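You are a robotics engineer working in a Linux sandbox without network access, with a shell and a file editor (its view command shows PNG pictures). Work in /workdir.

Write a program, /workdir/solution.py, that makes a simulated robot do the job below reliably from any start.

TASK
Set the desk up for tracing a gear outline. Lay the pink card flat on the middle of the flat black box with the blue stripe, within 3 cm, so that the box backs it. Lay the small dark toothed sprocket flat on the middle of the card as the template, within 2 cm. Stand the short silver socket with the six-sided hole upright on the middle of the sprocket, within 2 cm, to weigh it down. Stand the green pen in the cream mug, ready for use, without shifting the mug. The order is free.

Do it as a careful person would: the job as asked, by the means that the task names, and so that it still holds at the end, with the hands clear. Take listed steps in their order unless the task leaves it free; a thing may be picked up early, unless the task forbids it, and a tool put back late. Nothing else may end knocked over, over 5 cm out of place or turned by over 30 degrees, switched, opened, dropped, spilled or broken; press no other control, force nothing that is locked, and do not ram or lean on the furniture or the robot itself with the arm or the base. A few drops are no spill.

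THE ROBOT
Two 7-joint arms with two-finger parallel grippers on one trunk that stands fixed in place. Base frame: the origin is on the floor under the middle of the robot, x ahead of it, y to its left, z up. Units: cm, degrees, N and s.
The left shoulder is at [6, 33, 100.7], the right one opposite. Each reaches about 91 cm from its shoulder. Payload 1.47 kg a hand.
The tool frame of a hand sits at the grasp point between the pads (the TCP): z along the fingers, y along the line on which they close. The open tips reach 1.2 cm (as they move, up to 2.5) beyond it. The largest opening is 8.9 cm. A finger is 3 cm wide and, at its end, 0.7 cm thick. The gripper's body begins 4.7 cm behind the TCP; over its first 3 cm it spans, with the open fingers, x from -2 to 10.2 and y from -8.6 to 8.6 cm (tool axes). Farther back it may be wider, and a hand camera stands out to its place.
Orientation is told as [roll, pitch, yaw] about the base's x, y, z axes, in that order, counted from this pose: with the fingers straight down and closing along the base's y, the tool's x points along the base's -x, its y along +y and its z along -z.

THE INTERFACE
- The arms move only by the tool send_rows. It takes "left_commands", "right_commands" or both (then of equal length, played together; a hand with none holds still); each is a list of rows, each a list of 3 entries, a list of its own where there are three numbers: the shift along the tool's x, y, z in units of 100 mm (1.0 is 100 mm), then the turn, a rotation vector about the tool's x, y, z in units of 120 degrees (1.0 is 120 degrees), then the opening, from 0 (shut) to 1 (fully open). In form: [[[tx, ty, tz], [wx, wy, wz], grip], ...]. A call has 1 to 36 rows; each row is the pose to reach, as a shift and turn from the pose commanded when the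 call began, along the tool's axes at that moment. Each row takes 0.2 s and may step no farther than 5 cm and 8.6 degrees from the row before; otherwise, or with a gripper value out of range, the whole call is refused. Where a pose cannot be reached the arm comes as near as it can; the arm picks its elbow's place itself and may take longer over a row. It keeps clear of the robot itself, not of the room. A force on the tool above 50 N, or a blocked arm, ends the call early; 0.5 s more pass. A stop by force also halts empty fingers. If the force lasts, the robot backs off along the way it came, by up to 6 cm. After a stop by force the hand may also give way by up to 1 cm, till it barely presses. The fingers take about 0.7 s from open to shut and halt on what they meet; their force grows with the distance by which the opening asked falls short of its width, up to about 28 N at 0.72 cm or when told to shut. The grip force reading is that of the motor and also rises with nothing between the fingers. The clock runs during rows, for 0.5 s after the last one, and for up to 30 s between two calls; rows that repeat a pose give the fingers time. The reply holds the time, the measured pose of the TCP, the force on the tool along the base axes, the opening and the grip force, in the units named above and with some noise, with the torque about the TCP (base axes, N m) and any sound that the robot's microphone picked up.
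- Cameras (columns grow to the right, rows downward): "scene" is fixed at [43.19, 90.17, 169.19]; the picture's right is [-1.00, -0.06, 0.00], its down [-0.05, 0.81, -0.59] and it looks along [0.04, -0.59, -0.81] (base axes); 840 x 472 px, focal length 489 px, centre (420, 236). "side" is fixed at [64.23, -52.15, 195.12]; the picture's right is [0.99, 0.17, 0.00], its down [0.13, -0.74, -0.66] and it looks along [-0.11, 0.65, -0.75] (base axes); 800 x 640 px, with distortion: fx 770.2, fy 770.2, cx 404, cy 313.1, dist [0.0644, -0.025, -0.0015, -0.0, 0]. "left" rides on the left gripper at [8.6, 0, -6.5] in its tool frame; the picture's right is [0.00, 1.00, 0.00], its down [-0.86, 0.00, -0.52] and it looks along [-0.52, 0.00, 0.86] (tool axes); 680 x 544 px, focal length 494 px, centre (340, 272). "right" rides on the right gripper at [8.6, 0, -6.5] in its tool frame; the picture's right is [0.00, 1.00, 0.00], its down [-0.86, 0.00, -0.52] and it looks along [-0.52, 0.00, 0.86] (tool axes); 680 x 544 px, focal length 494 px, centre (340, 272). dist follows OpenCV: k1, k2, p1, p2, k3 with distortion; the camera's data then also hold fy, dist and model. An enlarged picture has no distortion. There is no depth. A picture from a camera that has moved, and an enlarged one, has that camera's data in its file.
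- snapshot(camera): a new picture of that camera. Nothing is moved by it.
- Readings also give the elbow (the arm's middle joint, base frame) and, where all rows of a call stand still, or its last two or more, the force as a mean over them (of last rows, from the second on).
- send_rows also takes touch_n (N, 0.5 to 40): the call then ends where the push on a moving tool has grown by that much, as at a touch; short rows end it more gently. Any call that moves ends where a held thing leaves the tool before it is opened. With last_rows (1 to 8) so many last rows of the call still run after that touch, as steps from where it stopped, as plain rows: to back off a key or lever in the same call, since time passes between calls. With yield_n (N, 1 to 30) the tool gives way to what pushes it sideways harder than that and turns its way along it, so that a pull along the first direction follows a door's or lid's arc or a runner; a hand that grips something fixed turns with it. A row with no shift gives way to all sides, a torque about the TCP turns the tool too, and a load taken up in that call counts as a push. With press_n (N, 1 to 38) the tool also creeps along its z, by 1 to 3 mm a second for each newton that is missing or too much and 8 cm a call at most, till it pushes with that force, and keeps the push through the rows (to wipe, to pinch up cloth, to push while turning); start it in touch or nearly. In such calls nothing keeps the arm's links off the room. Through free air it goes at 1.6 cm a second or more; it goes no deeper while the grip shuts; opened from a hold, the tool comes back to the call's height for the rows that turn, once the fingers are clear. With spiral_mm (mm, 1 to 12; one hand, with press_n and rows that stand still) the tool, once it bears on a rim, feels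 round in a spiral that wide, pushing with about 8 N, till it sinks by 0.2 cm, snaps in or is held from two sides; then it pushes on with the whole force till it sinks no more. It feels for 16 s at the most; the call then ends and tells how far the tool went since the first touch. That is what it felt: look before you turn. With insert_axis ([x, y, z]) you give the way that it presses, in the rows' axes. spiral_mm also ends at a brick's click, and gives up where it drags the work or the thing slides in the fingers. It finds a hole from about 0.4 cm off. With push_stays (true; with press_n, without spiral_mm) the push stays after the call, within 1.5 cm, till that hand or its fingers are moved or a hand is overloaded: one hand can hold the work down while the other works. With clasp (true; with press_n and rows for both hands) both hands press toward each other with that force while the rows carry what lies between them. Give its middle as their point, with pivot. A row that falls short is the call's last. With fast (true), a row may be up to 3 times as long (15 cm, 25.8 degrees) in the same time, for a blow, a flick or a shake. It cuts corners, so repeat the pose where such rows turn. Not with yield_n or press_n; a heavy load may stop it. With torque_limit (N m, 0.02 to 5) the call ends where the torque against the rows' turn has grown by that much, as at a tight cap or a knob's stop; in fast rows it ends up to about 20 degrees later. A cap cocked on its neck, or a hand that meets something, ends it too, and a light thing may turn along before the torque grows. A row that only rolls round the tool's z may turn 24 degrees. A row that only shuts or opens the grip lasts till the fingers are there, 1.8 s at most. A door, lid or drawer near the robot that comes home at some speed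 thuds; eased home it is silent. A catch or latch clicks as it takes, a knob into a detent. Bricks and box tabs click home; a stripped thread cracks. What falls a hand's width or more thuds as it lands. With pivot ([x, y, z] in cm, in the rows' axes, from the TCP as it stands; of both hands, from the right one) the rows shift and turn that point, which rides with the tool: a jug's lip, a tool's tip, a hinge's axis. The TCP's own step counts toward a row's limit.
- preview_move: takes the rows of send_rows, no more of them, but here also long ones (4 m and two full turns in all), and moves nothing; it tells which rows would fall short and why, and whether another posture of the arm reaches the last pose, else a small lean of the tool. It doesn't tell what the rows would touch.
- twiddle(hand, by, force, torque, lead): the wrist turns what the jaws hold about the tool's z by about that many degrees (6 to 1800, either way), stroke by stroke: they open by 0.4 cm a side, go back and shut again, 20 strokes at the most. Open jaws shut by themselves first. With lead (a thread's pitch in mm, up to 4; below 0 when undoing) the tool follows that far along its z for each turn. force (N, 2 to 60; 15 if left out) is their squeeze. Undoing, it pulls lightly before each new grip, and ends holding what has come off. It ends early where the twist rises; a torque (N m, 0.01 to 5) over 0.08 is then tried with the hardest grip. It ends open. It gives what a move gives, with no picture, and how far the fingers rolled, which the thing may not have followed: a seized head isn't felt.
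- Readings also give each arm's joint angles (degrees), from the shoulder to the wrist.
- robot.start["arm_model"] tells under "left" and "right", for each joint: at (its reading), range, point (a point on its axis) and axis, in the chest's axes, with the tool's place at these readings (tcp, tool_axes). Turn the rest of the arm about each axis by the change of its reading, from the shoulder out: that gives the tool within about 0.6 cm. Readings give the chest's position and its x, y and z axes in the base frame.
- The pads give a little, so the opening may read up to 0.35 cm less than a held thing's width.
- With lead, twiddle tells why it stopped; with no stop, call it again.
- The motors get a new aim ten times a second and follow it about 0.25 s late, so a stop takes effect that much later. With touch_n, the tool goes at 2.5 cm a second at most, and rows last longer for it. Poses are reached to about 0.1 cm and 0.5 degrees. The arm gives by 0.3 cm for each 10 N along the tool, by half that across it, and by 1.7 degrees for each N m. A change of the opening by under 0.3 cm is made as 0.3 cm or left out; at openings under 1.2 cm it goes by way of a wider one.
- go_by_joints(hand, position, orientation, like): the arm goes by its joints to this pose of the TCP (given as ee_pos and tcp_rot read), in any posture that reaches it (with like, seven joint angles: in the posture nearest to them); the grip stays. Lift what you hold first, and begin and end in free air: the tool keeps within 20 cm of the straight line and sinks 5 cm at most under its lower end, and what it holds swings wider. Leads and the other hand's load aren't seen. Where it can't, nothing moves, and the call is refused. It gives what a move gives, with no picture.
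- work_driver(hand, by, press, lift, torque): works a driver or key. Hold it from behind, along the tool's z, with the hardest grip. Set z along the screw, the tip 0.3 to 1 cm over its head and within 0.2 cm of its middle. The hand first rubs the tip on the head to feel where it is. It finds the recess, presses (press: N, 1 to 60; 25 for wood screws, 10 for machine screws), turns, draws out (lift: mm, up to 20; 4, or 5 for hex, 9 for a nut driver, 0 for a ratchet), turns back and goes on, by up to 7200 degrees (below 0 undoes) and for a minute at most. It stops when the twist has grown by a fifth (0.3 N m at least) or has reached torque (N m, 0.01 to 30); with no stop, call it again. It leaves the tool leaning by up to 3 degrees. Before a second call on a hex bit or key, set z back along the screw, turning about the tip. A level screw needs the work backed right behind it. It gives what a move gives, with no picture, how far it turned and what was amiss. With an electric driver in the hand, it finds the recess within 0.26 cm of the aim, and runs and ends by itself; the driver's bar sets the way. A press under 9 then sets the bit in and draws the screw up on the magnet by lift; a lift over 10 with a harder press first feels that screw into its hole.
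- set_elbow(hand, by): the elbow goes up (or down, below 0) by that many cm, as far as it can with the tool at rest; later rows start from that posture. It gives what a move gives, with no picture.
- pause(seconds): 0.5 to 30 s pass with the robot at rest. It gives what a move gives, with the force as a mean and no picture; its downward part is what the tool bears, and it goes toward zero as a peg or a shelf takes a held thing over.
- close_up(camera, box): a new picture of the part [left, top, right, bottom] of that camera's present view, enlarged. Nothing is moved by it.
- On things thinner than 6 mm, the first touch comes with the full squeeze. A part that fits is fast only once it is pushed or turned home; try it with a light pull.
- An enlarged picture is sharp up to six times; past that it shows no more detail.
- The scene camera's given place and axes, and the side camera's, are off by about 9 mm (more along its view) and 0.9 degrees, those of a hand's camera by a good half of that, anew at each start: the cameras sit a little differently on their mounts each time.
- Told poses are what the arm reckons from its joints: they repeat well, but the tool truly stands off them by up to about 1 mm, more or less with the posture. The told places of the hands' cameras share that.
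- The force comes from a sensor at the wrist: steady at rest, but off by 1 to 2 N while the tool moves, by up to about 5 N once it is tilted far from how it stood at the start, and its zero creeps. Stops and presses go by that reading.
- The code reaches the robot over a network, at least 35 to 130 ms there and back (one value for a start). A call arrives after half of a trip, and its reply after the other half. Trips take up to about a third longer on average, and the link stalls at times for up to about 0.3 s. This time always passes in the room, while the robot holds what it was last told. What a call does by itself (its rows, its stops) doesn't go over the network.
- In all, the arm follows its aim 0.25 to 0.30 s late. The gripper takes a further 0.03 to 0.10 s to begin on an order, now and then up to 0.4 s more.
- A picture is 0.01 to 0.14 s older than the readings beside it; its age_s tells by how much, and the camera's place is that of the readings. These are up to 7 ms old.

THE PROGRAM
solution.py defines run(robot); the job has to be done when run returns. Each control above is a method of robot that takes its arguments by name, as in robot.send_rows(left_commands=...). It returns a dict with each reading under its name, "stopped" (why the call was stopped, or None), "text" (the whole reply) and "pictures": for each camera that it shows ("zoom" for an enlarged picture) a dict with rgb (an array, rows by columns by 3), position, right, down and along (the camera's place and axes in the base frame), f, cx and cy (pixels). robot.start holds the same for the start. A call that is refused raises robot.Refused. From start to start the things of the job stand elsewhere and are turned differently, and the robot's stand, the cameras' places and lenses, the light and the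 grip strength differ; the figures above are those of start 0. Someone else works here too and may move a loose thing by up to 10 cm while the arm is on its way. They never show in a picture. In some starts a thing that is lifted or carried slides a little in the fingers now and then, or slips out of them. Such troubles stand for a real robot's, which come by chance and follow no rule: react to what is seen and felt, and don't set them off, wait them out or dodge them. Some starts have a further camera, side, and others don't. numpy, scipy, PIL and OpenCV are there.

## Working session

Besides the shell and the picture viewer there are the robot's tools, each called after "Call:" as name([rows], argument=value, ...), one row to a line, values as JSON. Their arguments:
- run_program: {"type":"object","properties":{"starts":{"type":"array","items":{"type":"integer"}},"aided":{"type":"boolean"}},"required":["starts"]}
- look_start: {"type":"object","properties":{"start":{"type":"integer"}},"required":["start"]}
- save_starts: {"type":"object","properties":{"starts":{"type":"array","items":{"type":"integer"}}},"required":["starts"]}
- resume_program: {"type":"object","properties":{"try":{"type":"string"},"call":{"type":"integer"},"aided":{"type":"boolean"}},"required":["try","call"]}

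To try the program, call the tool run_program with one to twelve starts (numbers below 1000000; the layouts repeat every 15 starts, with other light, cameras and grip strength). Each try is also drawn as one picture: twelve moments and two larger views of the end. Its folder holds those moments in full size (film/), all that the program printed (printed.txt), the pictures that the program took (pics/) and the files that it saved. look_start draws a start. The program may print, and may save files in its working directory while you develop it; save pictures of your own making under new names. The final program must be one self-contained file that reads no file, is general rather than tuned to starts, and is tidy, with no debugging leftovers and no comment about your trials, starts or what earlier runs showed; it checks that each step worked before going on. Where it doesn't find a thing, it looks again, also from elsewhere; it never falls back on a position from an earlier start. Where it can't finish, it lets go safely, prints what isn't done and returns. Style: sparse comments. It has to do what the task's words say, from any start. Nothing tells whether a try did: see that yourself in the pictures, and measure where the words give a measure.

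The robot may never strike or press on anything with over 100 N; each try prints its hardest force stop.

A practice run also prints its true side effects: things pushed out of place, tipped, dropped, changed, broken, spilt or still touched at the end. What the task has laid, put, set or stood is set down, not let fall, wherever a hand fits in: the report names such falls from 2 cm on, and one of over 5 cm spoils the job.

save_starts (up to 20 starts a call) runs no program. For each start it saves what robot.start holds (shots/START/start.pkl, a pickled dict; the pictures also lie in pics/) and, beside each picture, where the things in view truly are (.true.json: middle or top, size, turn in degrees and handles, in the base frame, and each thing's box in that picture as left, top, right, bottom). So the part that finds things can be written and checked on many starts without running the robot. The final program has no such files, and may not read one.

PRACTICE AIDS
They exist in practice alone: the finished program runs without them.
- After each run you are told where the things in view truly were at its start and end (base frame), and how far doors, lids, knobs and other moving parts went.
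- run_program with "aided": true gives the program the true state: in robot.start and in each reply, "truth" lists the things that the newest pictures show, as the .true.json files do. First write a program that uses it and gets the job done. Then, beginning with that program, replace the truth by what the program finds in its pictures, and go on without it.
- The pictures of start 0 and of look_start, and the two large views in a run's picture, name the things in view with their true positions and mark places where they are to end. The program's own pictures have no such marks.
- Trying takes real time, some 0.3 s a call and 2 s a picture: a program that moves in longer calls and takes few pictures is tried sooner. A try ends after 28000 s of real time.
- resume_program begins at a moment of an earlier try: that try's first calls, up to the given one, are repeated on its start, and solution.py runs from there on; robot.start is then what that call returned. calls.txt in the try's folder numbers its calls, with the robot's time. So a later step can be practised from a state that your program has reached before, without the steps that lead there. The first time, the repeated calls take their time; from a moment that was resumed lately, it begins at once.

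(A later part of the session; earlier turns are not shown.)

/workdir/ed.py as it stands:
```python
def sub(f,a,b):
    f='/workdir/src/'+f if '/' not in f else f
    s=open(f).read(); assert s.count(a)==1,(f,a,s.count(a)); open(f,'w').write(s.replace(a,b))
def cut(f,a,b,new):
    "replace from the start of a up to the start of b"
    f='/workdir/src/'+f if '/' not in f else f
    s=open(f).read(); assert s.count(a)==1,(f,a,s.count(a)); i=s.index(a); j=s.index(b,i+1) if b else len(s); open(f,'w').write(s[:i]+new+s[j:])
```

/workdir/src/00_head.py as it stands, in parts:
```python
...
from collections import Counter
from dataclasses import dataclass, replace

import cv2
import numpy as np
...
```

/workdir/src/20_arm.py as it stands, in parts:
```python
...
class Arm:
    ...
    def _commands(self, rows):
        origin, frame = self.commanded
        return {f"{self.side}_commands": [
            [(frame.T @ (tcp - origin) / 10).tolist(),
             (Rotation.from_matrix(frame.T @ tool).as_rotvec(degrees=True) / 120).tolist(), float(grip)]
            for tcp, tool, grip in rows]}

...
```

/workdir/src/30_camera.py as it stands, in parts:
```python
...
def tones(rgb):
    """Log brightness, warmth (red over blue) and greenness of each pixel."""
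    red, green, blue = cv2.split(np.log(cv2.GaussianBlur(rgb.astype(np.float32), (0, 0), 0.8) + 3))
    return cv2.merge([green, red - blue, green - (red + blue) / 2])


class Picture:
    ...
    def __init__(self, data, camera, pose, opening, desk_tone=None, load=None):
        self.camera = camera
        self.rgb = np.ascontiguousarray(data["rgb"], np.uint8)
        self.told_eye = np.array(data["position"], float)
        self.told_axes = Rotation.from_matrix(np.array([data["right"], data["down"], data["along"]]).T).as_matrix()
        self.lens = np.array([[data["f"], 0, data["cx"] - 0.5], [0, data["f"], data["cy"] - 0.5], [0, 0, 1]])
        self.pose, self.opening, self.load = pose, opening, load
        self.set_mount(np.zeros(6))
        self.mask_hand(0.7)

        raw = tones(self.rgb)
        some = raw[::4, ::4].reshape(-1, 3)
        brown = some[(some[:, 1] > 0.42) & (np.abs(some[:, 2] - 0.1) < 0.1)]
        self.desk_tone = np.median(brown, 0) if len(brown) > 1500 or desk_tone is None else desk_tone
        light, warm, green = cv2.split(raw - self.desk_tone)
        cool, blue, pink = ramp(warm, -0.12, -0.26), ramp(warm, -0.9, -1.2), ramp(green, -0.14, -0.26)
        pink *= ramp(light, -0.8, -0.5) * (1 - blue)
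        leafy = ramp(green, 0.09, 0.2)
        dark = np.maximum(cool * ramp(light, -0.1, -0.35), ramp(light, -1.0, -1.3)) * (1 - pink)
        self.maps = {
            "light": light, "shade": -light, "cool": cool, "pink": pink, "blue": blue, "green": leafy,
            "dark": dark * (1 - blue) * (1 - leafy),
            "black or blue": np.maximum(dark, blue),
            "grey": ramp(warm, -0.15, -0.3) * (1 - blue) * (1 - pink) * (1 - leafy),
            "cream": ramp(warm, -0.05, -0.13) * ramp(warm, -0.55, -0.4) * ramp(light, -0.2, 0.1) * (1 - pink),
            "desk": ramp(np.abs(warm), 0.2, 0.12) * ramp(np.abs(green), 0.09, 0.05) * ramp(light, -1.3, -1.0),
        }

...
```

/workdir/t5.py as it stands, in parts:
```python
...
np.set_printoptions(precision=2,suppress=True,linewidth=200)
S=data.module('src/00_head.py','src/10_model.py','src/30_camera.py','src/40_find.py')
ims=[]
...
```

```bash
cd /workdir && cat src/60_work.py src/70_flat.py src/80_job.py
```

```text
# ---------------------------------------------------------------- picking and placing

# Width between the pads, opening on the way in, and height of the fingertips above the thing's foot.
GRIPS = {"pen": (1.1, 3.6, 0.06), "sprocket": (7.2, FULL_OPENING, 0.06), "socket": (4.2, 7.1, 0.7)}
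LEANS = {"pen": (0, 10, 20), "sprocket": (0, -8, 8, -15, 15, -22), "socket": (0, -10, 10, -20, 20, -30, -40, -50)}
PEN_GRIP = 4.6


class Handler(Slider):
    """Takes things from above and sets them down."""

    def reach(self, arm, approaches):
        """Go to the beginning of the best of the approaches; returns its poses."""
        for approach in arm.rank(approaches):
            arm.go(approach)
            return approach.poses
        raise Setback(f"the {arm.side} arm has no way to set its load down")

    def bring(self, arm, name, approaches_to):
        """Bring the load before the named thing; returns the poses that lead on to it as it now stands."""
        for _ in range(4):
            target = self.find(name)
            poses = self.reach(arm, approaches_to(target))
            seen = self.watch(arm, name, 0.4)
            if seen and apart(seen.foot, target.foot) < 1.5:
                return [(tcp + seen.foot - target.foot, tool) for tcp, tool in poses]
        raise Setback(f"the {name} could not be kept in view")

    def grasps(self, thing, lean):
        width, opening, clearance = GRIPS[thing.name]
        if thing.name == "pen":
            holds = [(thing.place(-PEN_GRIP * X), thing.yaw)]
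        elif thing.name == "sprocket":
            # Two teeth face each other squarely when a tooth or a notch points along the heading.
            holds = [(thing.foot + along(heading) * 0.44 * (-1) ** k * (lean != 0), heading)
                     for k in range(26) for heading in [thing.yaw + k * 180 / 13]]
        else:
            holds = [(thing.foot, heading) for heading in np.arange(0, 360, 15.0)]
        poses = [tips_on(point + Z * clearance, heading, lean, width) for point, heading in holds]
        return [Approach([backed(pose, HOVER), backed(pose, 4.0), pose], opening,
                         (thing.name, *self.beneath(thing.foot)), cost=abs(lean) / 8) for pose in poses]

    def settings(self, thing, grip, foot):
        """Ways to set a thing, held in this pose, down as it stood before."""
        load, touches = held_spheres(thing, grip), (thing.name, *self.beneath(foot))
        poses = [moved_with(grip, thing, replace(thing, foot=foot, yaw=yaw)) for yaw in np.arange(0, 360, 15.0)]
        return [Approach([backed(pose, 14.0), backed(pose, 7.0), raised(pose, 1.0), pose], GRIPS[thing.name][1],
                         touches, load) for pose in poses]

    def insertions(self, pen, grip, mug):
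        """Ways to lower the pen, held in this pose, tip first into the mug."""
        load, tip = held_spheres(pen, grip), pen.place([pen.size[0] / 2, 0, 0.5])

        def pose(tip_at, heading, slant):
            spin = turn(Z, heading + 180) @ turn(Y, 90 - slant) @ turn(Z, -pen.yaw)
            return tip_at + spin @ (grip[0] - tip), spin @ grip[1]

        approaches = []
        for heading, slant in itertools.product(range(0, 360, 15), (0, 12)):
            inside = pose(mug.foot + Z * 0.7, heading, slant)
            # Pitched down on the way, so that the fingers do not hide the mug.
            aside = pose(mug.top + Z * 3.5 - along(heading) * 17.0, heading, 44 - angle_between(grip[1], aim(pen.yaw)))
            approaches.append(Approach([aside, raised(inside, mug.size[2] + 2.0), raised(inside, 5.0), inside],
                                       GRIPS["pen"][1], ("pen", "mug", "desk"), load, (12 - slant) / 12))
        return approaches

    def plan_grasp(self, thing, sequel):
        """The arm and grasp from which one of the sequel's approaches can best follow, or None."""
        plans = []
        for lean in LEANS[thing.name]:
            if plans and min(plan[0] for plan in plans) < abs(lean) / 8 + 9:
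                break
            for arm in self.arms:
                for grasp in arm.rank(self.grasps(thing, lean))[:1]:
                    for after in arm.rank(sequel(grasp.poses[-1]), grasp.joints)[:1]:
                        plans.append((grasp.cost + after.cost, arm, grasp))
        return min(plans, key=lambda plan: plan[0])[1:] if plans else None

    def close_on(self, arm, approach, thing):
        """Grip the thing, following it if it lies a little differently; returns how it lies and the tool's pose."""
        name, (width, opening, clearance) = thing.name, GRIPS[thing.name]
        arm.go(approach)
        arm.set_opening(opening)
        pose = approach.poses[2]
        for distance in (HOVER, 4.0):
            arm.move(backed(pose, distance))
            seen = self.confirm(arm, thing, 1.5)
            turned = wrap(seen.yaw - thing.yaw, SEARCH[name][3]) * (name != "socket")
            if abs(turned) > 15:
                raise Setback(f"the {name} has turned")
            seen = replace(seen, yaw=thing.yaw + turned)
            pose, thing = moved_with(pose, thing, seen), seen
        if name == "socket":
            arm.move(backed(pose, 3.6))
            if arm.feel(pose, 4.0, 0.5):
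                raise Setback("the fingers met something on the way to the socket")
        else:
            # The fingertips advance as they shut: feel the surface, then rise by that much.
            rise = clearance + (tip_reach(width) - tip_reach(opening)) * -pose[1][2, 2]
            arm.move(raised(pose, thing.size[2] + 0.4 - rise), stride=1.5)
            if arm.feel(raised(pose, -rise - 0.6), stride=0.2):
                felt = arm.pose[0][2] + rise - pose[0][2]
                if felt > 0.4:
                    raise Setback(f"the fingers came down on the {name}")
                pose, thing = raised(pose, felt), replace(thing, foot=thing.foot + Z * felt)
            arm.move(pose)
        arm.shut()
        if abs(arm.opening - width + 0.1) > 0.5:
            arm.set_opening(opening)
            raise Setback(f"the fingers did not close on the {name}")
        return thing, pose

    def grasp(self, arm, approach, thing):
        thing, pose = self.close_on(arm, approach, thing)
        del self.things[thing.name]
        self.fallen.discard(thing.name)
        arm.take(thing, pose)
        arm.move(raised(pose, 1.0), stride=0.5)
        arm.move(backed(raised(pose, 1.0), 6.0), stride=2.0)

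    def set_down(self, arm, poses):
        thing, grip = arm.held
        hover, half_way, above, pose = poses
        arm.move(half_way, raised(pose, 4.0), stride=2.0)
        if not (arm.feel(above) or arm.feel(raised(pose, -0.8), stride=0.15)):
            raise Setback(f"nothing took the {thing.name}'s weight")
        if arm.pose[0][2] > pose[0][2] + 2.0:
            raise Setback(f"the {thing.name} met something on its way down")
        spin = pose[1] @ grip[1].T
        self.note(replace(thing, foot=pose[0] + spin @ (thing.foot - grip[0]), yaw=thing.yaw + bearing(spin[:, 0])))
        arm.release(GRIPS[thing.name][1])
        arm.move(above, half_way, hover, stride=2.0)
        self.watch(arm, thing.name)

    def set_aside(self, thing):
        """Move a thing to a free place that both hands reach."""
        middle = np.array([self.room.front + 20, 0.0])
        for foot in self.free_spots(middle, (thing.name,), thing.size[0] / 2 + 3.5)[:90:6]:
            plan = apart(foot, thing.foot) > 6 and self.plan_grasp(thing, lambda grip: self.settings(thing, grip, foot))
            if plan:
                self.grasp(*plan, thing)
                return self.set_down(plan[0], self.reach(plan[0], self.settings(*plan[0].held, foot)))
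        if thing.name != "pen":
            raise Setback(f"the {thing.name} is out of reach")
        self.draw_out(thing)

    def draw_out(self, pen):
        """Slide the pen along itself to where the fingers have room on both sides."""
        for distance in (4, -4, 7, -7, 11, -11, 15, -15, 20, -20, 24, -24):
            there = replace(pen, foot=pen.place(distance * X))
            on_desk = there.outline()[:, 0].min() > self.room.front and len(self.slide_route(pen, there.foot) or ()) == 1
            roomy = [replace(grasp, opening=grasp.opening + 2) for grasp in self.grasps(there, 0)]
            found = on_desk and self.best(roomy) and self.best(self.slides(pen, there.foot))
            if found:
                return self.slide(*found, pen)
        raise Setback("the pen is out of reach")

    def stack(self, name, onto):
        below, thing = self.find(onto), self.find(name)
        plan = self.plan_grasp(thing, lambda grip: self.settings(thing, grip, below.top))
        if not plan:
            return self.set_aside(thing)
        arm = plan[0]
        self.grasp(*plan, thing)
        self.set_down(arm, self.bring(arm, onto, lambda below: self.settings(*arm.held, below.top)))

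    def stand_pen(self):
        pen, mug = self.find("pen"), self.find("mug")
        plan = self.plan_grasp(pen, lambda grip: self.insertions(pen, grip, mug))
        if not plan:
            return self.set_aside(pen)
        arm = plan[0]
        self.grasp(*plan, pen)
        aside, above, _, inside = self.bring(arm, "mug", lambda mug: self.insertions(*arm.held, mug))
        arm.move(above, stride=2.0)
        if arm.feel(raised(inside, 1.5), 2.5, 0.5):
            raise Setback("the pen met something on its way into the mug")
        arm.feel(raised(inside, -1.2), 1.5, 0.15)
        arm.release(3.0)
        self.room.pen_in_mug = True
        self.last_seen["pen"] = replace(pen, foot=self.things["mug"].foot)
        arm.move(raised(inside, 6.0), stride=1.0)
        arm.move(above, aside)
        self.check_pen(self.photograph(arm))

    def check_pen(self, picture):
        mug = self.sight(picture, "mug", 0.4)
        self.room.pen_in_mug = bool(mug) and green_within_rim(picture, mug) > 0.3


# ---------------------------------------------------------------- flat things

# How far inside the desk's edge a flat thing's middle stays while the rest overhangs.
LEDGE = 0.9
# How far beyond its middle it is pressed, so that the fingers stay over the desk.
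INSET = {"card": 1.6, "sprocket": 0.8}
# A long move ends that far short; a short slide does the rest.
SHORT_OF_EDGE = {"card": 2.5, "sprocket": 5.0}


class FlatHandler(Handler):
    """Brings a flat thing over the desk's front edge, takes it there by its faces and lays it down."""

    def shifts(self, sprocket, goal, leans=(0,)):
        """Ways to take the sprocket by its rim and bring it one stage towards the goal."""
        steps = np.outer(np.linspace(0.1, 1, 10), stage(sprocket, goal, 40.0))
        grasps = [grasp for lean in leans for grasp in self.grasps(sprocket, lean)]
        for grasp in grasps:
            tcp, tool = grasp.poses[-1]
            grasp.poses += [(tcp + step, tool) for step in steps] + [backed((tcp + steps[-1], tool), HOVER)]
        return grasps

    def shift(self, arm, approach, sprocket):
        """The hold on the rim is shallow, so the sprocket only just clears the surface and its joins."""
        seen, grip = self.close_on(arm, approach, sprocket)
        goal = sprocket.foot + approach.poses[-2][0] - approach.poses[2][0]
        end = grip[0] + stage(seen, goal, 50.0), grip[1]
        stopped = arm.play(arm.rows([raised(grip, 0.5)], 0.25)) or arm.play(arm.rows([raised(end, 0.5)], 1.3))
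        if not stopped:
            arm.play(arm.rows([raised(end, -0.5)], 0.15), touch_n=2.5)
        arm.release(FULL_OPENING, 3)
        self.leave(arm, replace(seen, foot=seen.foot + (arm.pose[0] - grip[0]) * [1, 1, 0]))
        if stopped:
            raise Setback(f"the sprocket's shift was stopped: {stopped}")

    def edge_pinches(self, thing):
        """Ways to take the thing by its faces where it overhangs the desk's front edge, and lift it in over the desk."""
        ray = thing.middle - np.outer(np.arange(0, 8, 0.05), X)
        rim = ray[thing.covers(ray)][-1]
        approaches = []
        for heading, roll in itertools.product(range(-50, 51, 10), (90, -90)):
            depth = min(self.room.front - 0.35 - rim[0] - 1.5 * abs(np.sin(np.radians(heading))), 2.2)
            tool = aim(heading, 90, roll)
            pose = rim + [depth, 0, 0.1] - tool[:, 2] * tip_reach(0), tool
            lift = [(pose[0] + X * inward + Z * up, tool) for inward, up in ((0, 3), (2.5, 5), (4, 8))]
            if depth > 1.1:
                approaches.append(Approach([backed(pose, 6.0), pose, *lift], FLAT_OPENING, (thing.name,),
                                           held_spheres(thing, pose), abs(heading) / 30 + 6 * (2.2 - depth) ** 2))
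        return approaches

    def layings(self, thing, grip, foot, yaw):
        """Ways to bring the thing, held in this pose, down at the foot with its far edge first."""
        load, touches, approaches = held_spheres(thing, grip), (thing.name, *self.beneath(foot)), []
        for spin, share, pitch in itertools.product(np.arange(0, 360, 15.0), (0.0, 0.5), (26, 32, 38)):
            laid = replace(thing, foot=foot, yaw=yaw + spin)
            tcp, tool = moved_with(grip, thing, laid)
            heading, inward = bearing(tool[:, 2]), bearing(foot - tcp - tool[:, 2] * tip_reach(0))
            skew = share * wrap(inward - heading)
            downhill = along(heading + skew)
            tilt = np.degrees(np.arcsin(np.sin(np.radians(pitch)) / np.cos(np.radians(skew))))
            rim = laid.outline()
            hinge, tip = rim[(rim @ downhill).argmax()], turn(np.cross(Z, downhill), tilt)
            # The far edge creeps on a little as the thing is let down.
            pose = hinge + tip @ (tcp - hinge) - 0.8 * along(inward), tip @ tool
            steep = turn(np.cross(Z, along(heading)), 50) @ tool
            askew = 0.0 if thing.name in ROUND else np.interp(abs(wrap(spin, 180)), [0, 30, 55, 90], [0, 2.5, 7, 4])
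            cost = askew + (tip @ (foot - hinge))[2] + abs(pitch - 32) / 6
            approaches.append(Approach([(foot - 17 * steep[:, 2], steep), raised(pose, 3.5), pose], FLAT_OPENING,
                                       touches, load, cost))
        return approaches

    def lay_down(self, arm, poses):
        """Rest the load's far edge, then let its near edge down on the lower finger and draw that away."""
        thing = arm.held[0]
        hover, above, pose = poses
        arm.move(above, stride=2.0)
        if not arm.feel(raised(pose, 0.8), 1.5):
            arm.feel(raised(pose, -0.8), 1.5, 0.15)
        if arm.pose[0][2] > pose[0][2] + 2.5:
            raise Setback(f"the {thing.name} met something on its way down")
        tcp, tool = arm.commanded

        def room_below(opening):
            spheres = carried(np.vstack([finger_spheres(opening), hand_spheres(opening)]), tcp[None], tool[None])
            return self.room.gap(spheres, (thing.name,))[0]

        opening = next((wide for wide in np.arange(FULL_OPENING, 2.0, -0.3) if room_below(wide) > 0.3), 2.0)
        arm.release(opening, 12)
        self.last_seen[thing.name] = replace(thing, foot=hover[0] + 17 * hover[1][:, 2])
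        low = tcp - Z * np.clip(room_below(opening) - 0.4, 0.0, 2.0)
        back = along(bearing(tool[:, 2])) * 3.5
        arm.move((low, tool), (low - back, tool), stride=0.5)
        arm.move(backed((low - back, tool), 3.0), hover)
        self.watch(arm, thing.name)

    def plan_pinch(self, thing, below):
        """The cost, the arm and the pinch from which the thing is best laid on the one below, or None."""
        plans = []
        for arm in self.arms:
            for pinch in arm.rank(self.edge_pinches(thing))[:2]:
                for laying in arm.rank(self.layings(thing, pinch.poses[1], below.top, below.yaw), pinch.joints)[:1]:
                    plans.append((pinch.cost + laying.cost, arm, pinch))
        return min(plans, key=lambda plan: plan[0], default=None)

    def plan_move(self, thing, below, aside):
        """The cost and the next move of bringing the thing to the edge, that far to its side, or None."""
        goal = np.array([self.room.front + LEDGE, thing.foot[1] + aside, thing.foot[2]])
        route = self.slide_route(thing, goal)
        pinch = route and self.plan_pinch(replace(thing, foot=goal), below)
        if not pinch:
            return None
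        far = apart(thing.foot, goal) > 9 or abs(aside) > 0
        route[-1] = goal + SHORT_OF_EDGE[thing.name] * X * far
        found = far and thing.name == "sprocket" and self.best(self.shifts(thing, route[0]))
        action = self.shift if found else self.slide
        found = found or self.best(self.slides(thing, route[0], INSET[thing.name]))
        return found and (pinch[0] + found[1].cost + abs(aside) / 3 + 3 * len(route), action, *found)

    def carry_over(self, arm, pinch, thing):
        name, (_, grip, *lift) = thing.name, pinch.poses
        arm.set_opening(FLAT_OPENING)
        arm.go(pinch)
        if arm.feel(grip, 3.0, 0.4):
            if norm(arm.pose[0] - grip[0]) > 0.5:
                raise Setback(f"the fingers met something on the way to the {name}")
            grip = backed((arm.pose[0], grip[1]), 0.25)
            arm.move(grip)
        arm.shut()
        del self.things[name]
        if not 0.1 < arm.opening < thing.size[2] + 0.3:
            arm.set_opening(FLAT_OPENING)
            raise Setback(f"the fingers did not close on the {name}")
        arm.take(thing, grip)
        arm.move(*lift, stride=1.5)
        self.lay_down(arm, self.bring(arm, BELOW[name], lambda below: self.layings(thing, grip, below.top, below.yaw)))

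    def nudge(self, thing, goal):
        found = thing.name == "sprocket" and self.best(self.shifts(thing, goal, LEANS["sprocket"]))
        if found:
            return self.shift(*found, thing)
        found = self.best(self.slides(thing, goal))
        if not found:
            raise Setback(f"the {thing.name} is out of reach")
        self.slide(*found, thing)

    def lay(self, name, onto):
        below, thing = self.find(onto), self.find(name)
        if self.things["box"].covers(thing.foot):
            return self.nudge(thing, below.top)
        pinch = thing.foot[0] < self.room.front + LEDGE + 0.55 and self.plan_pinch(thing, below)
        plans = [(pinch[0], self.carry_over, *pinch[1:])] if pinch else []
        for aside in (0, 6, -6, 12, -12, 18, -18, 24, -24, 32, -32, 40, -40)[len(plans):]:
            if plans and min(plan[0] for plan in plans) < abs(aside) / 3 + 24:
                break
            plans += filter(None, [self.plan_move(thing, below, aside)])
        if not plans:
            raise Setback(f"there is no way to bring the {name} to the desk's edge")
        _, action, arm, approach = min(plans, key=lambda plan: plan[0])
        action(arm, approach, thing)

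# ---------------------------------------------------------------- the job

# How far each middle may lie from the one below it.
TOLERANCE = {"card": 3.0, "sprocket": 2.0, "socket": 2.0}
WORDING = {
    "survey": "the desk could not be surveyed",
    "pen": "the pen does not stand in the mug",
    "card": "the card does not lie on the middle of the box",
    "sprocket": "the sprocket does not lie on the middle of the card",
    "socket": "the socket does not stand on the middle of the sprocket",
    "check": "the result could not be checked",
}
MOST_TURNS, MOST_SETBACKS = 24, 8


class Job(FlatHandler):
    def __init__(self, robot):
        super().__init__(robot)
        self.checked = False

    def in_place(self, name):
        thing, below = self.things.get(name), self.things.get(BELOW[name])
        if not thing or not below or name in self.fallen:
            return False
        # What already carries something is disturbed only if it has to be.
        laden = any(thing.covers(self.things[other].foot) for other in STACK[STACK.index(name) + 1:]
                    if other in self.things)
        return apart(thing.foot, below.foot) < TOLERANCE[name] * (0.92 if laden else 0.75)

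    def undone(self):
        if not self.calibration:
            return list(WORDING)[:-1]
        stack = list(itertools.dropwhile(self.in_place, BELOW))
        return ["pen"] * (not self.room.pen_in_mug) + stack or ["check"] * (not self.checked)

    def hindrance(self, name):
        """The topmost thing that lies on the named one or where it is to go."""
        thing, below = self.things[name], self.things[BELOW[name]]
        places = thing, replace(thing, foot=below.top, yaw=below.yaw)
        others = [self.things[other] for other in ("pen", *STACK[:STACK.index(name):-1]) if other in self.things]
        return next((other for other in others
                     if any(place.covers(np.vstack([other.outline(), other.foot]), 0.3).any() for place in places)), None)

    def advance(self, step, tries):
        """Do the next piece of work towards the step."""
        self.checked = False
        if step == "survey":
            return self.survey(np.array([-2.0, 3.0, 1.0]) * (tries % 3))
        if step == "check":
            return self.check()
        if step == "pen":
            if "pen" not in self.things:
                self.check_pen(self.view(self.find("mug").top))
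            return self.room.pen_in_mug or self.stand_pen()
        for name in STACK[:STACK.index(step) + 1]:
            if name not in self.things:
                return self.search(name)
        hindrance = self.hindrance(step)
        if hindrance:
            return self.set_aside(hindrance)
        return (self.stack if step == "socket" else self.lay)(step, BELOW[step])

    def check(self):
        self.check_pen(self.view(self.find("mug").top))
        picture = self.view(self.things["box"].top, 36.0)
        for name in STACK:
            if not self.sight(picture, name):
                self.search(name)
        self.checked = True

    def recover(self):
        """After a setback: empty hands, in free air."""
        for arm in self.arms:
            if arm.held and not arm.held_width:
                self.note_slip(arm)
            arm.withdraw()
            if arm.held:
                self.put_down(arm)

    def note_slip(self, arm):
        thing, grip = arm.held
        arm.shut()
        if arm.opening > 0.12:
            return arm.take(thing, grip)
        tcp, tool = arm.pose
        spot = tcp + tool @ grip[1].T @ (thing.foot - grip[0])
        self.last_seen[thing.name] = replace(thing, foot=np.array([*spot[:2], self.room.level]))
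        self.fallen.add(thing.name)
        arm.release(1.5, 2)

    def put_down(self, arm):
        """Put what the hand holds on a free place nearby."""
        thing, grip = arm.held
        pinched = abs(grip[1][2, 2]) < 0.3
        for foot in self.free_spots(arm.pose[0], room_needed=thing.size[0] / 2 + 2.5)[:150:6]:
            ways = self.layings(thing, grip, foot, 90.0) if pinched else self.settings(thing, grip, foot)
            for approach in arm.rank(ways)[:1]:
                arm.go(approach)
                return (self.lay_down if pinched else self.set_down)(arm, approach.poses)
        raise Setback(f"there is no place to put the {thing.name} down")

    def let_go(self, arm):
        """The last resort: lower the load where it is, until it rests on something."""
        arm.held_width = 0.0
        arm.feel(raised(arm.pose, self.room.level - arm.pose[0][2]))
        arm.move(raised(arm.pose, 1.3 * abs(arm.pose[1][2, 1])))
        arm.release(min(FULL_OPENING, arm.opening + 2.5))
        arm.move(backed(arm.pose, 8.0), stride=1.5)

    def attempt(self, action, *arguments):
        try:
            action(*arguments)
        except Setback as setback:
            print(f"Setback: {setback}")
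            return False
        return True

    def settle(self):
        if not any(self.attempt(self.recover) for _ in range(3)):
            for arm in self.arms:
                if arm.held:
                    self.attempt(self.let_go, arm)

    def work(self):
        turns, setbacks = Counter(), Counter()
        while True:
            undone = self.undone()
            ready = [step for step in undone if BELOW.get(step) not in undone and (self.calibration or step == "survey")
                     and turns[step] < MOST_TURNS and setbacks[step] < MOST_SETBACKS]
            if not ready:
                break
            step = min(ready, key=lambda step: setbacks[step] // 3)
            if not self.attempt(self.advance, step, turns[step]):
                setbacks[step] += 1
                self.settle()
            turns[step] += 1
        for arm in sorted(self.arms, key=lambda arm: arm.parked):
            self.attempt(arm.park)
        return undone


def run(robot):
    undone = Job(robot).work()
    print("Not done: " + "; ".join(WORDING[step] for step in undone) + "." if undone else "The desk is set up.")
```

```bash
cd /workdir && cat t22.py; cat dev.sh; cat exp/dbg.py; cat pc.py; cat ds.py; ls; ls runs 2>/dev/null | tail -20; free -m
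```

```text
import ds,data,resource,numpy as np,sys,time
S=ds.src(); run=sys.argv[1]
def mem(t): print(t,resource.getrusage(0).ru_maxrss//1024,'MB',round(time.process_time(),1),flush=True)
mem('import')
P=[data.picture(S,f,c) for f,c in data.hand_pics(f'/workdir/runs/{run}')[:10]]; mem('pictures')
cal=S.Calibration(P); mem('calibration')
class L(S.Lookout):
    def __init__(s): s.room=S.Room(); s.things=s.room.things; s.last_seen={}
J=L(); J._model(P,cal.level); mem('model'); cal.pin_level(81.96); mem('pin'); J._model(P,cal.level); mem('model'); print(J.things)
#!/bin/bash
cd /workdir; cat src/*.py exp/dbg.py exp/${1:-full}.py > solution.py; python3 -m pyflakes solution.py 2>/dev/null | grep -v redefinition; python3 -c "import solution"

# ---- development only
import time as _time
np.set_printoptions(precision=2,suppress=True,linewidth=220)
_LOG=[]
def log(*a):
    with open('log.txt','a') as f: print(*a,file=f)
class Spy:
    def __init__(s,r): s.r=r; s.start=r.start; s.Refused=r.Refused; s.n=0; s.truth={}; s.upd(r.start)
    def upd(s,rep):
        for t in rep.get('truth') or []: s.truth[t['name']]=t
    def __getattr__(s,k):
        f=getattr(s.r,k)
        def g(**kw):
            s.n+=1
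            try: rep=f(**kw)
            except s.Refused as e: log(s.n,k,'REFUSED',e,np.round(kw.get('like',0))); raise
            s.upd(rep)
            h=kw.get('hand') or ('left' if 'left_commands' in kw else 'right' if 'right_commands' in kw else kw.get('camera'))
            o={a:b for a,b in kw.items() if not a.endswith('commands') and a not in('position','orientation','like','hand','camera')}
            if k in('snapshot','close_up'):
                log(s.n,k,h,' | '.join('%s %s y%s t%s'%(t['name'].split()[-1],t['centre'],t['yaw'],t['tilt']) for t in rep.get('truth') or [] if 'yaw' in t and 'binder' not in t['name']))
            elif k=='pause': log(s.n,'pause',kw)
            elif k=='preview_move': log(s.n,'preview',rep['text'][:300] if 'short' in rep['text'] else 'ok')
            else: log(s.n,'t%.1f'%rep['time'],k[:5],h,len(kw.get(h+'_commands',[])),o,rep[h+'_ee_pos'],rep[h+'_tcp_rot'],'F',rep[h+'_ft_force'],'op',rep[h+'_opening'],rep[h+'_finger_force'],'q',np.round(rep[h+'_joint angles']).astype(int).tolist(),'STOP '+rep['stopped'] if rep['stopped'] else '',('like %s %s'%(np.round(kw['like']).astype(int).tolist(),np.round(kw['position'],1))) if 'like' in kw and (rep['stopped'] or abs(np.array(kw['like'])-rep[h+'_joint angles']).max()>4) else '')
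            return rep
        return g
def _trace(cls,name,show=lambda r:''):
    f=getattr(cls,name)
    def g(self,*a,**k):
        t=_time.process_time(); log('>>',name,*[x for x in a if isinstance(x,(str,Thing))])
        try: r=f(self,*a,**k)
        except Setback as e: log('!!',name,e); raise
        log('<<',name,'%.1fs'%(_time.process_time()-t),show(r)); return r
    setattr(cls,name,g)
def _ap(a): return 'cost %.1f z%s q%s'%(a.cost,a.poses[-1][1][:,2],np.round(a.joints).astype(int).tolist())
def _plan(r): return r and (r[-2].side,_ap(r[-1]))
for _n in('sight','search'): _trace(Job,_n,str)
for _n in('plan_grasp','plan_pinch'): _trace(Job,_n,_plan)
for _n in('survey','stand_pen','lay','stack','slide','grasp','carry_over','shift','nudge','draw_out','set_aside','set_down','lay_down','recover','check','put_down','note_slip','let_go','advance'): _trace(Job,_n)
_trace(Job,'_feel_desk',str)
def guarded(f):
    def run(robot):
        import traceback
        try: f(Spy(robot))
        except Exception as e: log(traceback.format_exc()); print('ENDED BY',repr(e)[:150])
    return run
_gw=green_within_rim
def green_within_rim(p,m): r=_gw(p,m); log('green',r); return r
"""pc.py run n1 n2 ... : picture files for the logged call numbers"""
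import sys,glob,re
def files(run):
    d='/workdir/runs/'+run
    snaps=[int(l.split()[0]) for l in open(d+'/log.txt') if re.match(r'\d+ snapshot',l)]
    fs=[f for f in sorted(glob.glob(d+'/pics/*.png')) if '/000_' not in f]
    return dict(zip(snaps,fs))
if __name__=='__main__':
    F=files(sys.argv[1]); print(' '.join(F[int(n)] for n in sys.argv[2:]))
"""offline dataset from logged runs"""
import glob,re,os,pickle,json,numpy as np,data,pc
def src(): return data.module(*sorted(glob.glob('/workdir/src/*.py')))
def parse(run):
    F=pc.files(run); op={'left':8.87,'right':8.87}; out=[]; level=81.95; ctx=[]
    for l in open(f'/workdir/runs/{run}/log.txt'):
        m=re.match(r'\d+ t\S+ \S+ (left|right) .* op (\S+)',l)
        if m: op[m[1]]=float(m[2])
        m=re.match(r'<< _feel_desk \S+ (\S+)',l)
        if m: level=float(m[1])
        m=re.match(r'(\d+) snapshot (left|right) ?(.*)',l)
        if m and int(m[1]) in F:
            T={}
            for p in m[3].split(' | '):
                q=re.match(r'(\w+) (\[.*\]) y(\S+) t(\S+)',p)
                if q: T[q[1]]=(np.array(json.loads(q[2])),float(q[3]),float(q[4]))
            out.append(dict(run=run,n=int(m[1]),f=F[int(m[1])],side=m[2],opening=op[m[2]],truth=T,asked=[]))
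        m=re.match(r'>> sight (\w+)',l)
        if m and out: out[-1]['asked'].append(m[1])
    return out,level
def load(run,S):
    cf=f'/workdir/runs/{run}/ds.pkl'
    if os.path.exists(cf): return pickle.load(open(cf,'rb'))
    rows,level=parse(run)
    first=[data.picture(S,f,c) for f,c in data.hand_pics(f'/workdir/runs/{run}') if '/000_' in f]
    sv=[r for r in rows if not r['asked']][:8]
    P=first+[data.picture(S,r['f'],r['side']) for r in sv]
    cal=S.Calibration(P); cal.pin_level(level)
    room=S.Room(); room.level=level
    for p in P: p.mask_hand(.25)
    S.measure_desk(room,P)
    for r in rows: r.update(mount=cal.mount(r['side']).copy(),level=level,desk=(room.front,room.back,room.ends),tone=[p.desk_tone for p in P if p.camera==r['side']][-1])
    pickle.dump(rows,open(cf,'wb')); return rows
def things(S,r):
    T={}
    for n,(c,y,t) in r['truth'].items():
        if n not in S.SIZES: continue
        c=c.copy(); c[2]-=S.SIZES[n][2]/2+(82-r['level'])
        if n=='mug': c-=1.9*S.along(y)
        if n=='box': y+=90
        T[n]=S.Thing(n,c,y); T[n].tilt=t
    return T
def build(S,r):
    p=data.picture(S,r['f'],r['side'],r['opening'],desk_tone=r['tone'])
    T=things(S,r); room=S.Room(); room.level=r['level']; room.front,room.back,room.ends=r['desk']
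    held=[n for n,t in T.items() if np.linalg.norm(t.middle-p.pose[0])<9 and n not in('box','mug') and (t.tilt>20 or t.foot[2]>87.5) and abs(r['opening']-{'pen':1.15,'card':.25,'sprocket':7.2,'socket':4.17}[n])<.25]
    for n in held:
        t=T.pop(n)
        if n!='pen' and n!='card': p.load=S.held_spheres(t,p.pose)
    if 'pen' in T and T['pen'].tilt>20: T.pop('pen')
    p.set_mount(r['mount']); p.mask_hand(.25)
    room.things.update(T); return p,room,T,held
def runs(lo=9): return [os.path.basename(d) for d in sorted(glob.glob('/workdir/runs/*')) if int(os.path.basename(d)[:3])>=lo and os.path.exists(d+'/log.txt') and '<< survey' in open(d+'/log.txt').read()]
if __name__=='__main__':
    S=src()
    for run in runs(): print(run,len(load(run,S)))
data.py
dev.sh
ds.py
ed.py
ev.py
ev2.py
exp
fake.py
lg.sh
m.png
mont.py
o1.txt
o2.txt
off.py
ov.py
p1.pkl
p2.pkl
pc.py
pics
rs.py
runs
shots
solution.py
src
src_bak1
src_bak2
src_bak3
src_bak4
src_bak5
start0
summ.py
t1.py
t10.py
t11.py
t12.py
t13.py
t14.py
t15.py
t16.py
t17.py
t18.py
t19.py
t2.py
t20.py
t21.py
t22.py
t3.py
t4.py
t5.py
t6.py
t7.py
t8.py
t9.py
util.py
v
v6.png
030_start8
030_start9
031_start10
031_start13
031_start19
031_start6
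031_start8
031_start9
032_start105
032_start106
032_start107
032_start108
032_start109
032_start110
032_start111
032_start112
032_start113
032_start114
032_start115
032_start116
               total        used        free      shared  buff/cache   available
Mem:            3984         355        3483          13         370        3629
Swap:              0           0           0
```

```bash
cd /workdir && cat data.py; OMP_NUM_THREADS=1 python3 t22.py 032_start108; grep -n "\.maps\[" src/*.py | wc -l
```

```text
import glob,json,re,numpy as np,util,types
def module(*parts):
    m=types.ModuleType('S'); import sys; sys.modules['S']=m
    exec(compile(''.join(open(f).read() for f in parts),'S','exec'),m.__dict__); return m
NAMES={'index card':'card','drive belt box':'box','thirteen-tooth sprocket':'sprocket','socket':'socket','pen':'pen','mug':'mug'}
def truth(s):
    T={}
    for f in glob.glob(f'/workdir/shots/{s%15}/pics/*.true.json'):
        for t in json.load(open(f))['things']:
            if t['name'] in NAMES:
                c=np.array(t['centre']); c[2]=82; y=t['yaw']; n=NAMES[t['name']]
                if n=='mug': c-=1.9*np.array([np.cos(np.radians(y)),np.sin(np.radians(y)),0])
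                if n=='box': y+=90
                T[n]=(c,y)
    return T
def hand_pics(d): return [(f,f.split('_')[-1][:-4]) for f in sorted(glob.glob(d+'/pics/*.png')) if re.search('_(left|right).png',f)]
MOUNT=np.array([8.6,0,-6.5]); C=np.array([[0,1,0],[-.8561,0,-.5168],[-.5168,0,.8561]]).T
def picture(S,f,c,opening=8.87,**k):
    d=util.load(f); R=np.array([d['right'],d['down'],d['along']]).T@C.T
    return S.Picture(d,c,(d['position']-R@MOUNT,R),opening,**k)
import 90 MB 0.4
pictures 284 MB 0.7
calibration 364 MB 3.8
model 425 MB 11.8
pin 425 MB 12.0
model 425 MB 20.0
{'box': Thing(name='box', foot=array([60.962   , -3.930805, 81.96    ]), yaw=72.91666666666666, score=0.978499710559845), 'mug': Thing(name='mug', foot=array([59.7505, 35.8   , 81.96  ]), yaw=185.0, score=0.9939712285995483), 'card': Thing(name='card', foot=array([ 39.668     , -17.59273333,  81.96      ]), yaw=94.0, score=0.967353880405426), 'pen': Thing(name='pen', foot=array([34.11733333, -2.104     , 81.96      ]), yaw=235.0, score=1.0), 'sprocket': Thing(name='sprocket', foot=array([ 61.89164, -28.86836,  81.96   ]), yaw=9.807692307692307, score=1.0), 'socket': Thing(name='socket', foot=array([80.73066667,  4.6       , 81.96      ]), yaw=0.0, score=1.0)}
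9
```

```bash
cd /workdir && python3 - <<'EOF'
from ed import *
sub('src/00_head.py','from dataclasses import dataclass, replace\n','from dataclasses import dataclass, replace\nfrom functools import lru_cache\n')
sub('src/30_camera.py','''        raw = tones(self.rgb)
        some = raw[::4, ::4].reshape(-1, 3)
        brown = some[(some[:, 1] > 0.42) & (np.abs(some[:, 2] - 0.1) < 0.1)]
        self.desk_tone = np.median(brown, 0) if len(brown) > 1500 or desk_tone is None else desk_tone
        light, warm, green = cv2.split(raw - self.desk_tone)
''','''        some = tones(self.rgb)[::4, ::4].reshape(-1, 3)
        brown = some[(some[:, 1] > 0.42) & (np.abs(some[:, 2] - 0.1) < 0.1)]
        self.desk_tone = np.median(brown, 0) if len(brown) > 1500 or desk_tone is None else desk_tone

    @property
    @lru_cache(maxsize=1)
    def maps(self):
        light, warm, green = cv2.split(tones(self.rgb) - self.desk_tone)
''')
sub('src/30_camera.py','''        self.maps = {
''','''        return {
''')
EOF
OMP_NUM_THREADS=1 python3 t22.py 032_start108
```

```text
import 90 MB 0.4
pictures 124 MB 0.6
calibration 230 MB 3.6
model 298 MB 12.2
pin 298 MB 12.5
model 298 MB 21.8
{'box': Thing(name='box', foot=array([60.962   , -3.930805, 81.96    ]), yaw=72.91666666666666, score=0.978499710559845), 'mug': Thing(name='mug', foot=array([59.7505, 35.8   , 81.96  ]), yaw=185.0, score=0.9939712285995483), 'card': Thing(name='card', foot=array([ 39.668     , -17.59273333,  81.96      ]), yaw=94.0, score=0.967353880405426), 'pen': Thing(name='pen', foot=array([34.11733333, -2.104     , 81.96      ]), yaw=235.0, score=1.0), 'sprocket': Thing(name='sprocket', foot=array([ 61.89164, -28.86836,  81.96   ]), yaw=9.807692307692307, score=1.0), 'socket': Thing(name='socket', foot=array([80.73066667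,  4.6       , 81.96      ]), yaw=0.0, score=1.0)}
```

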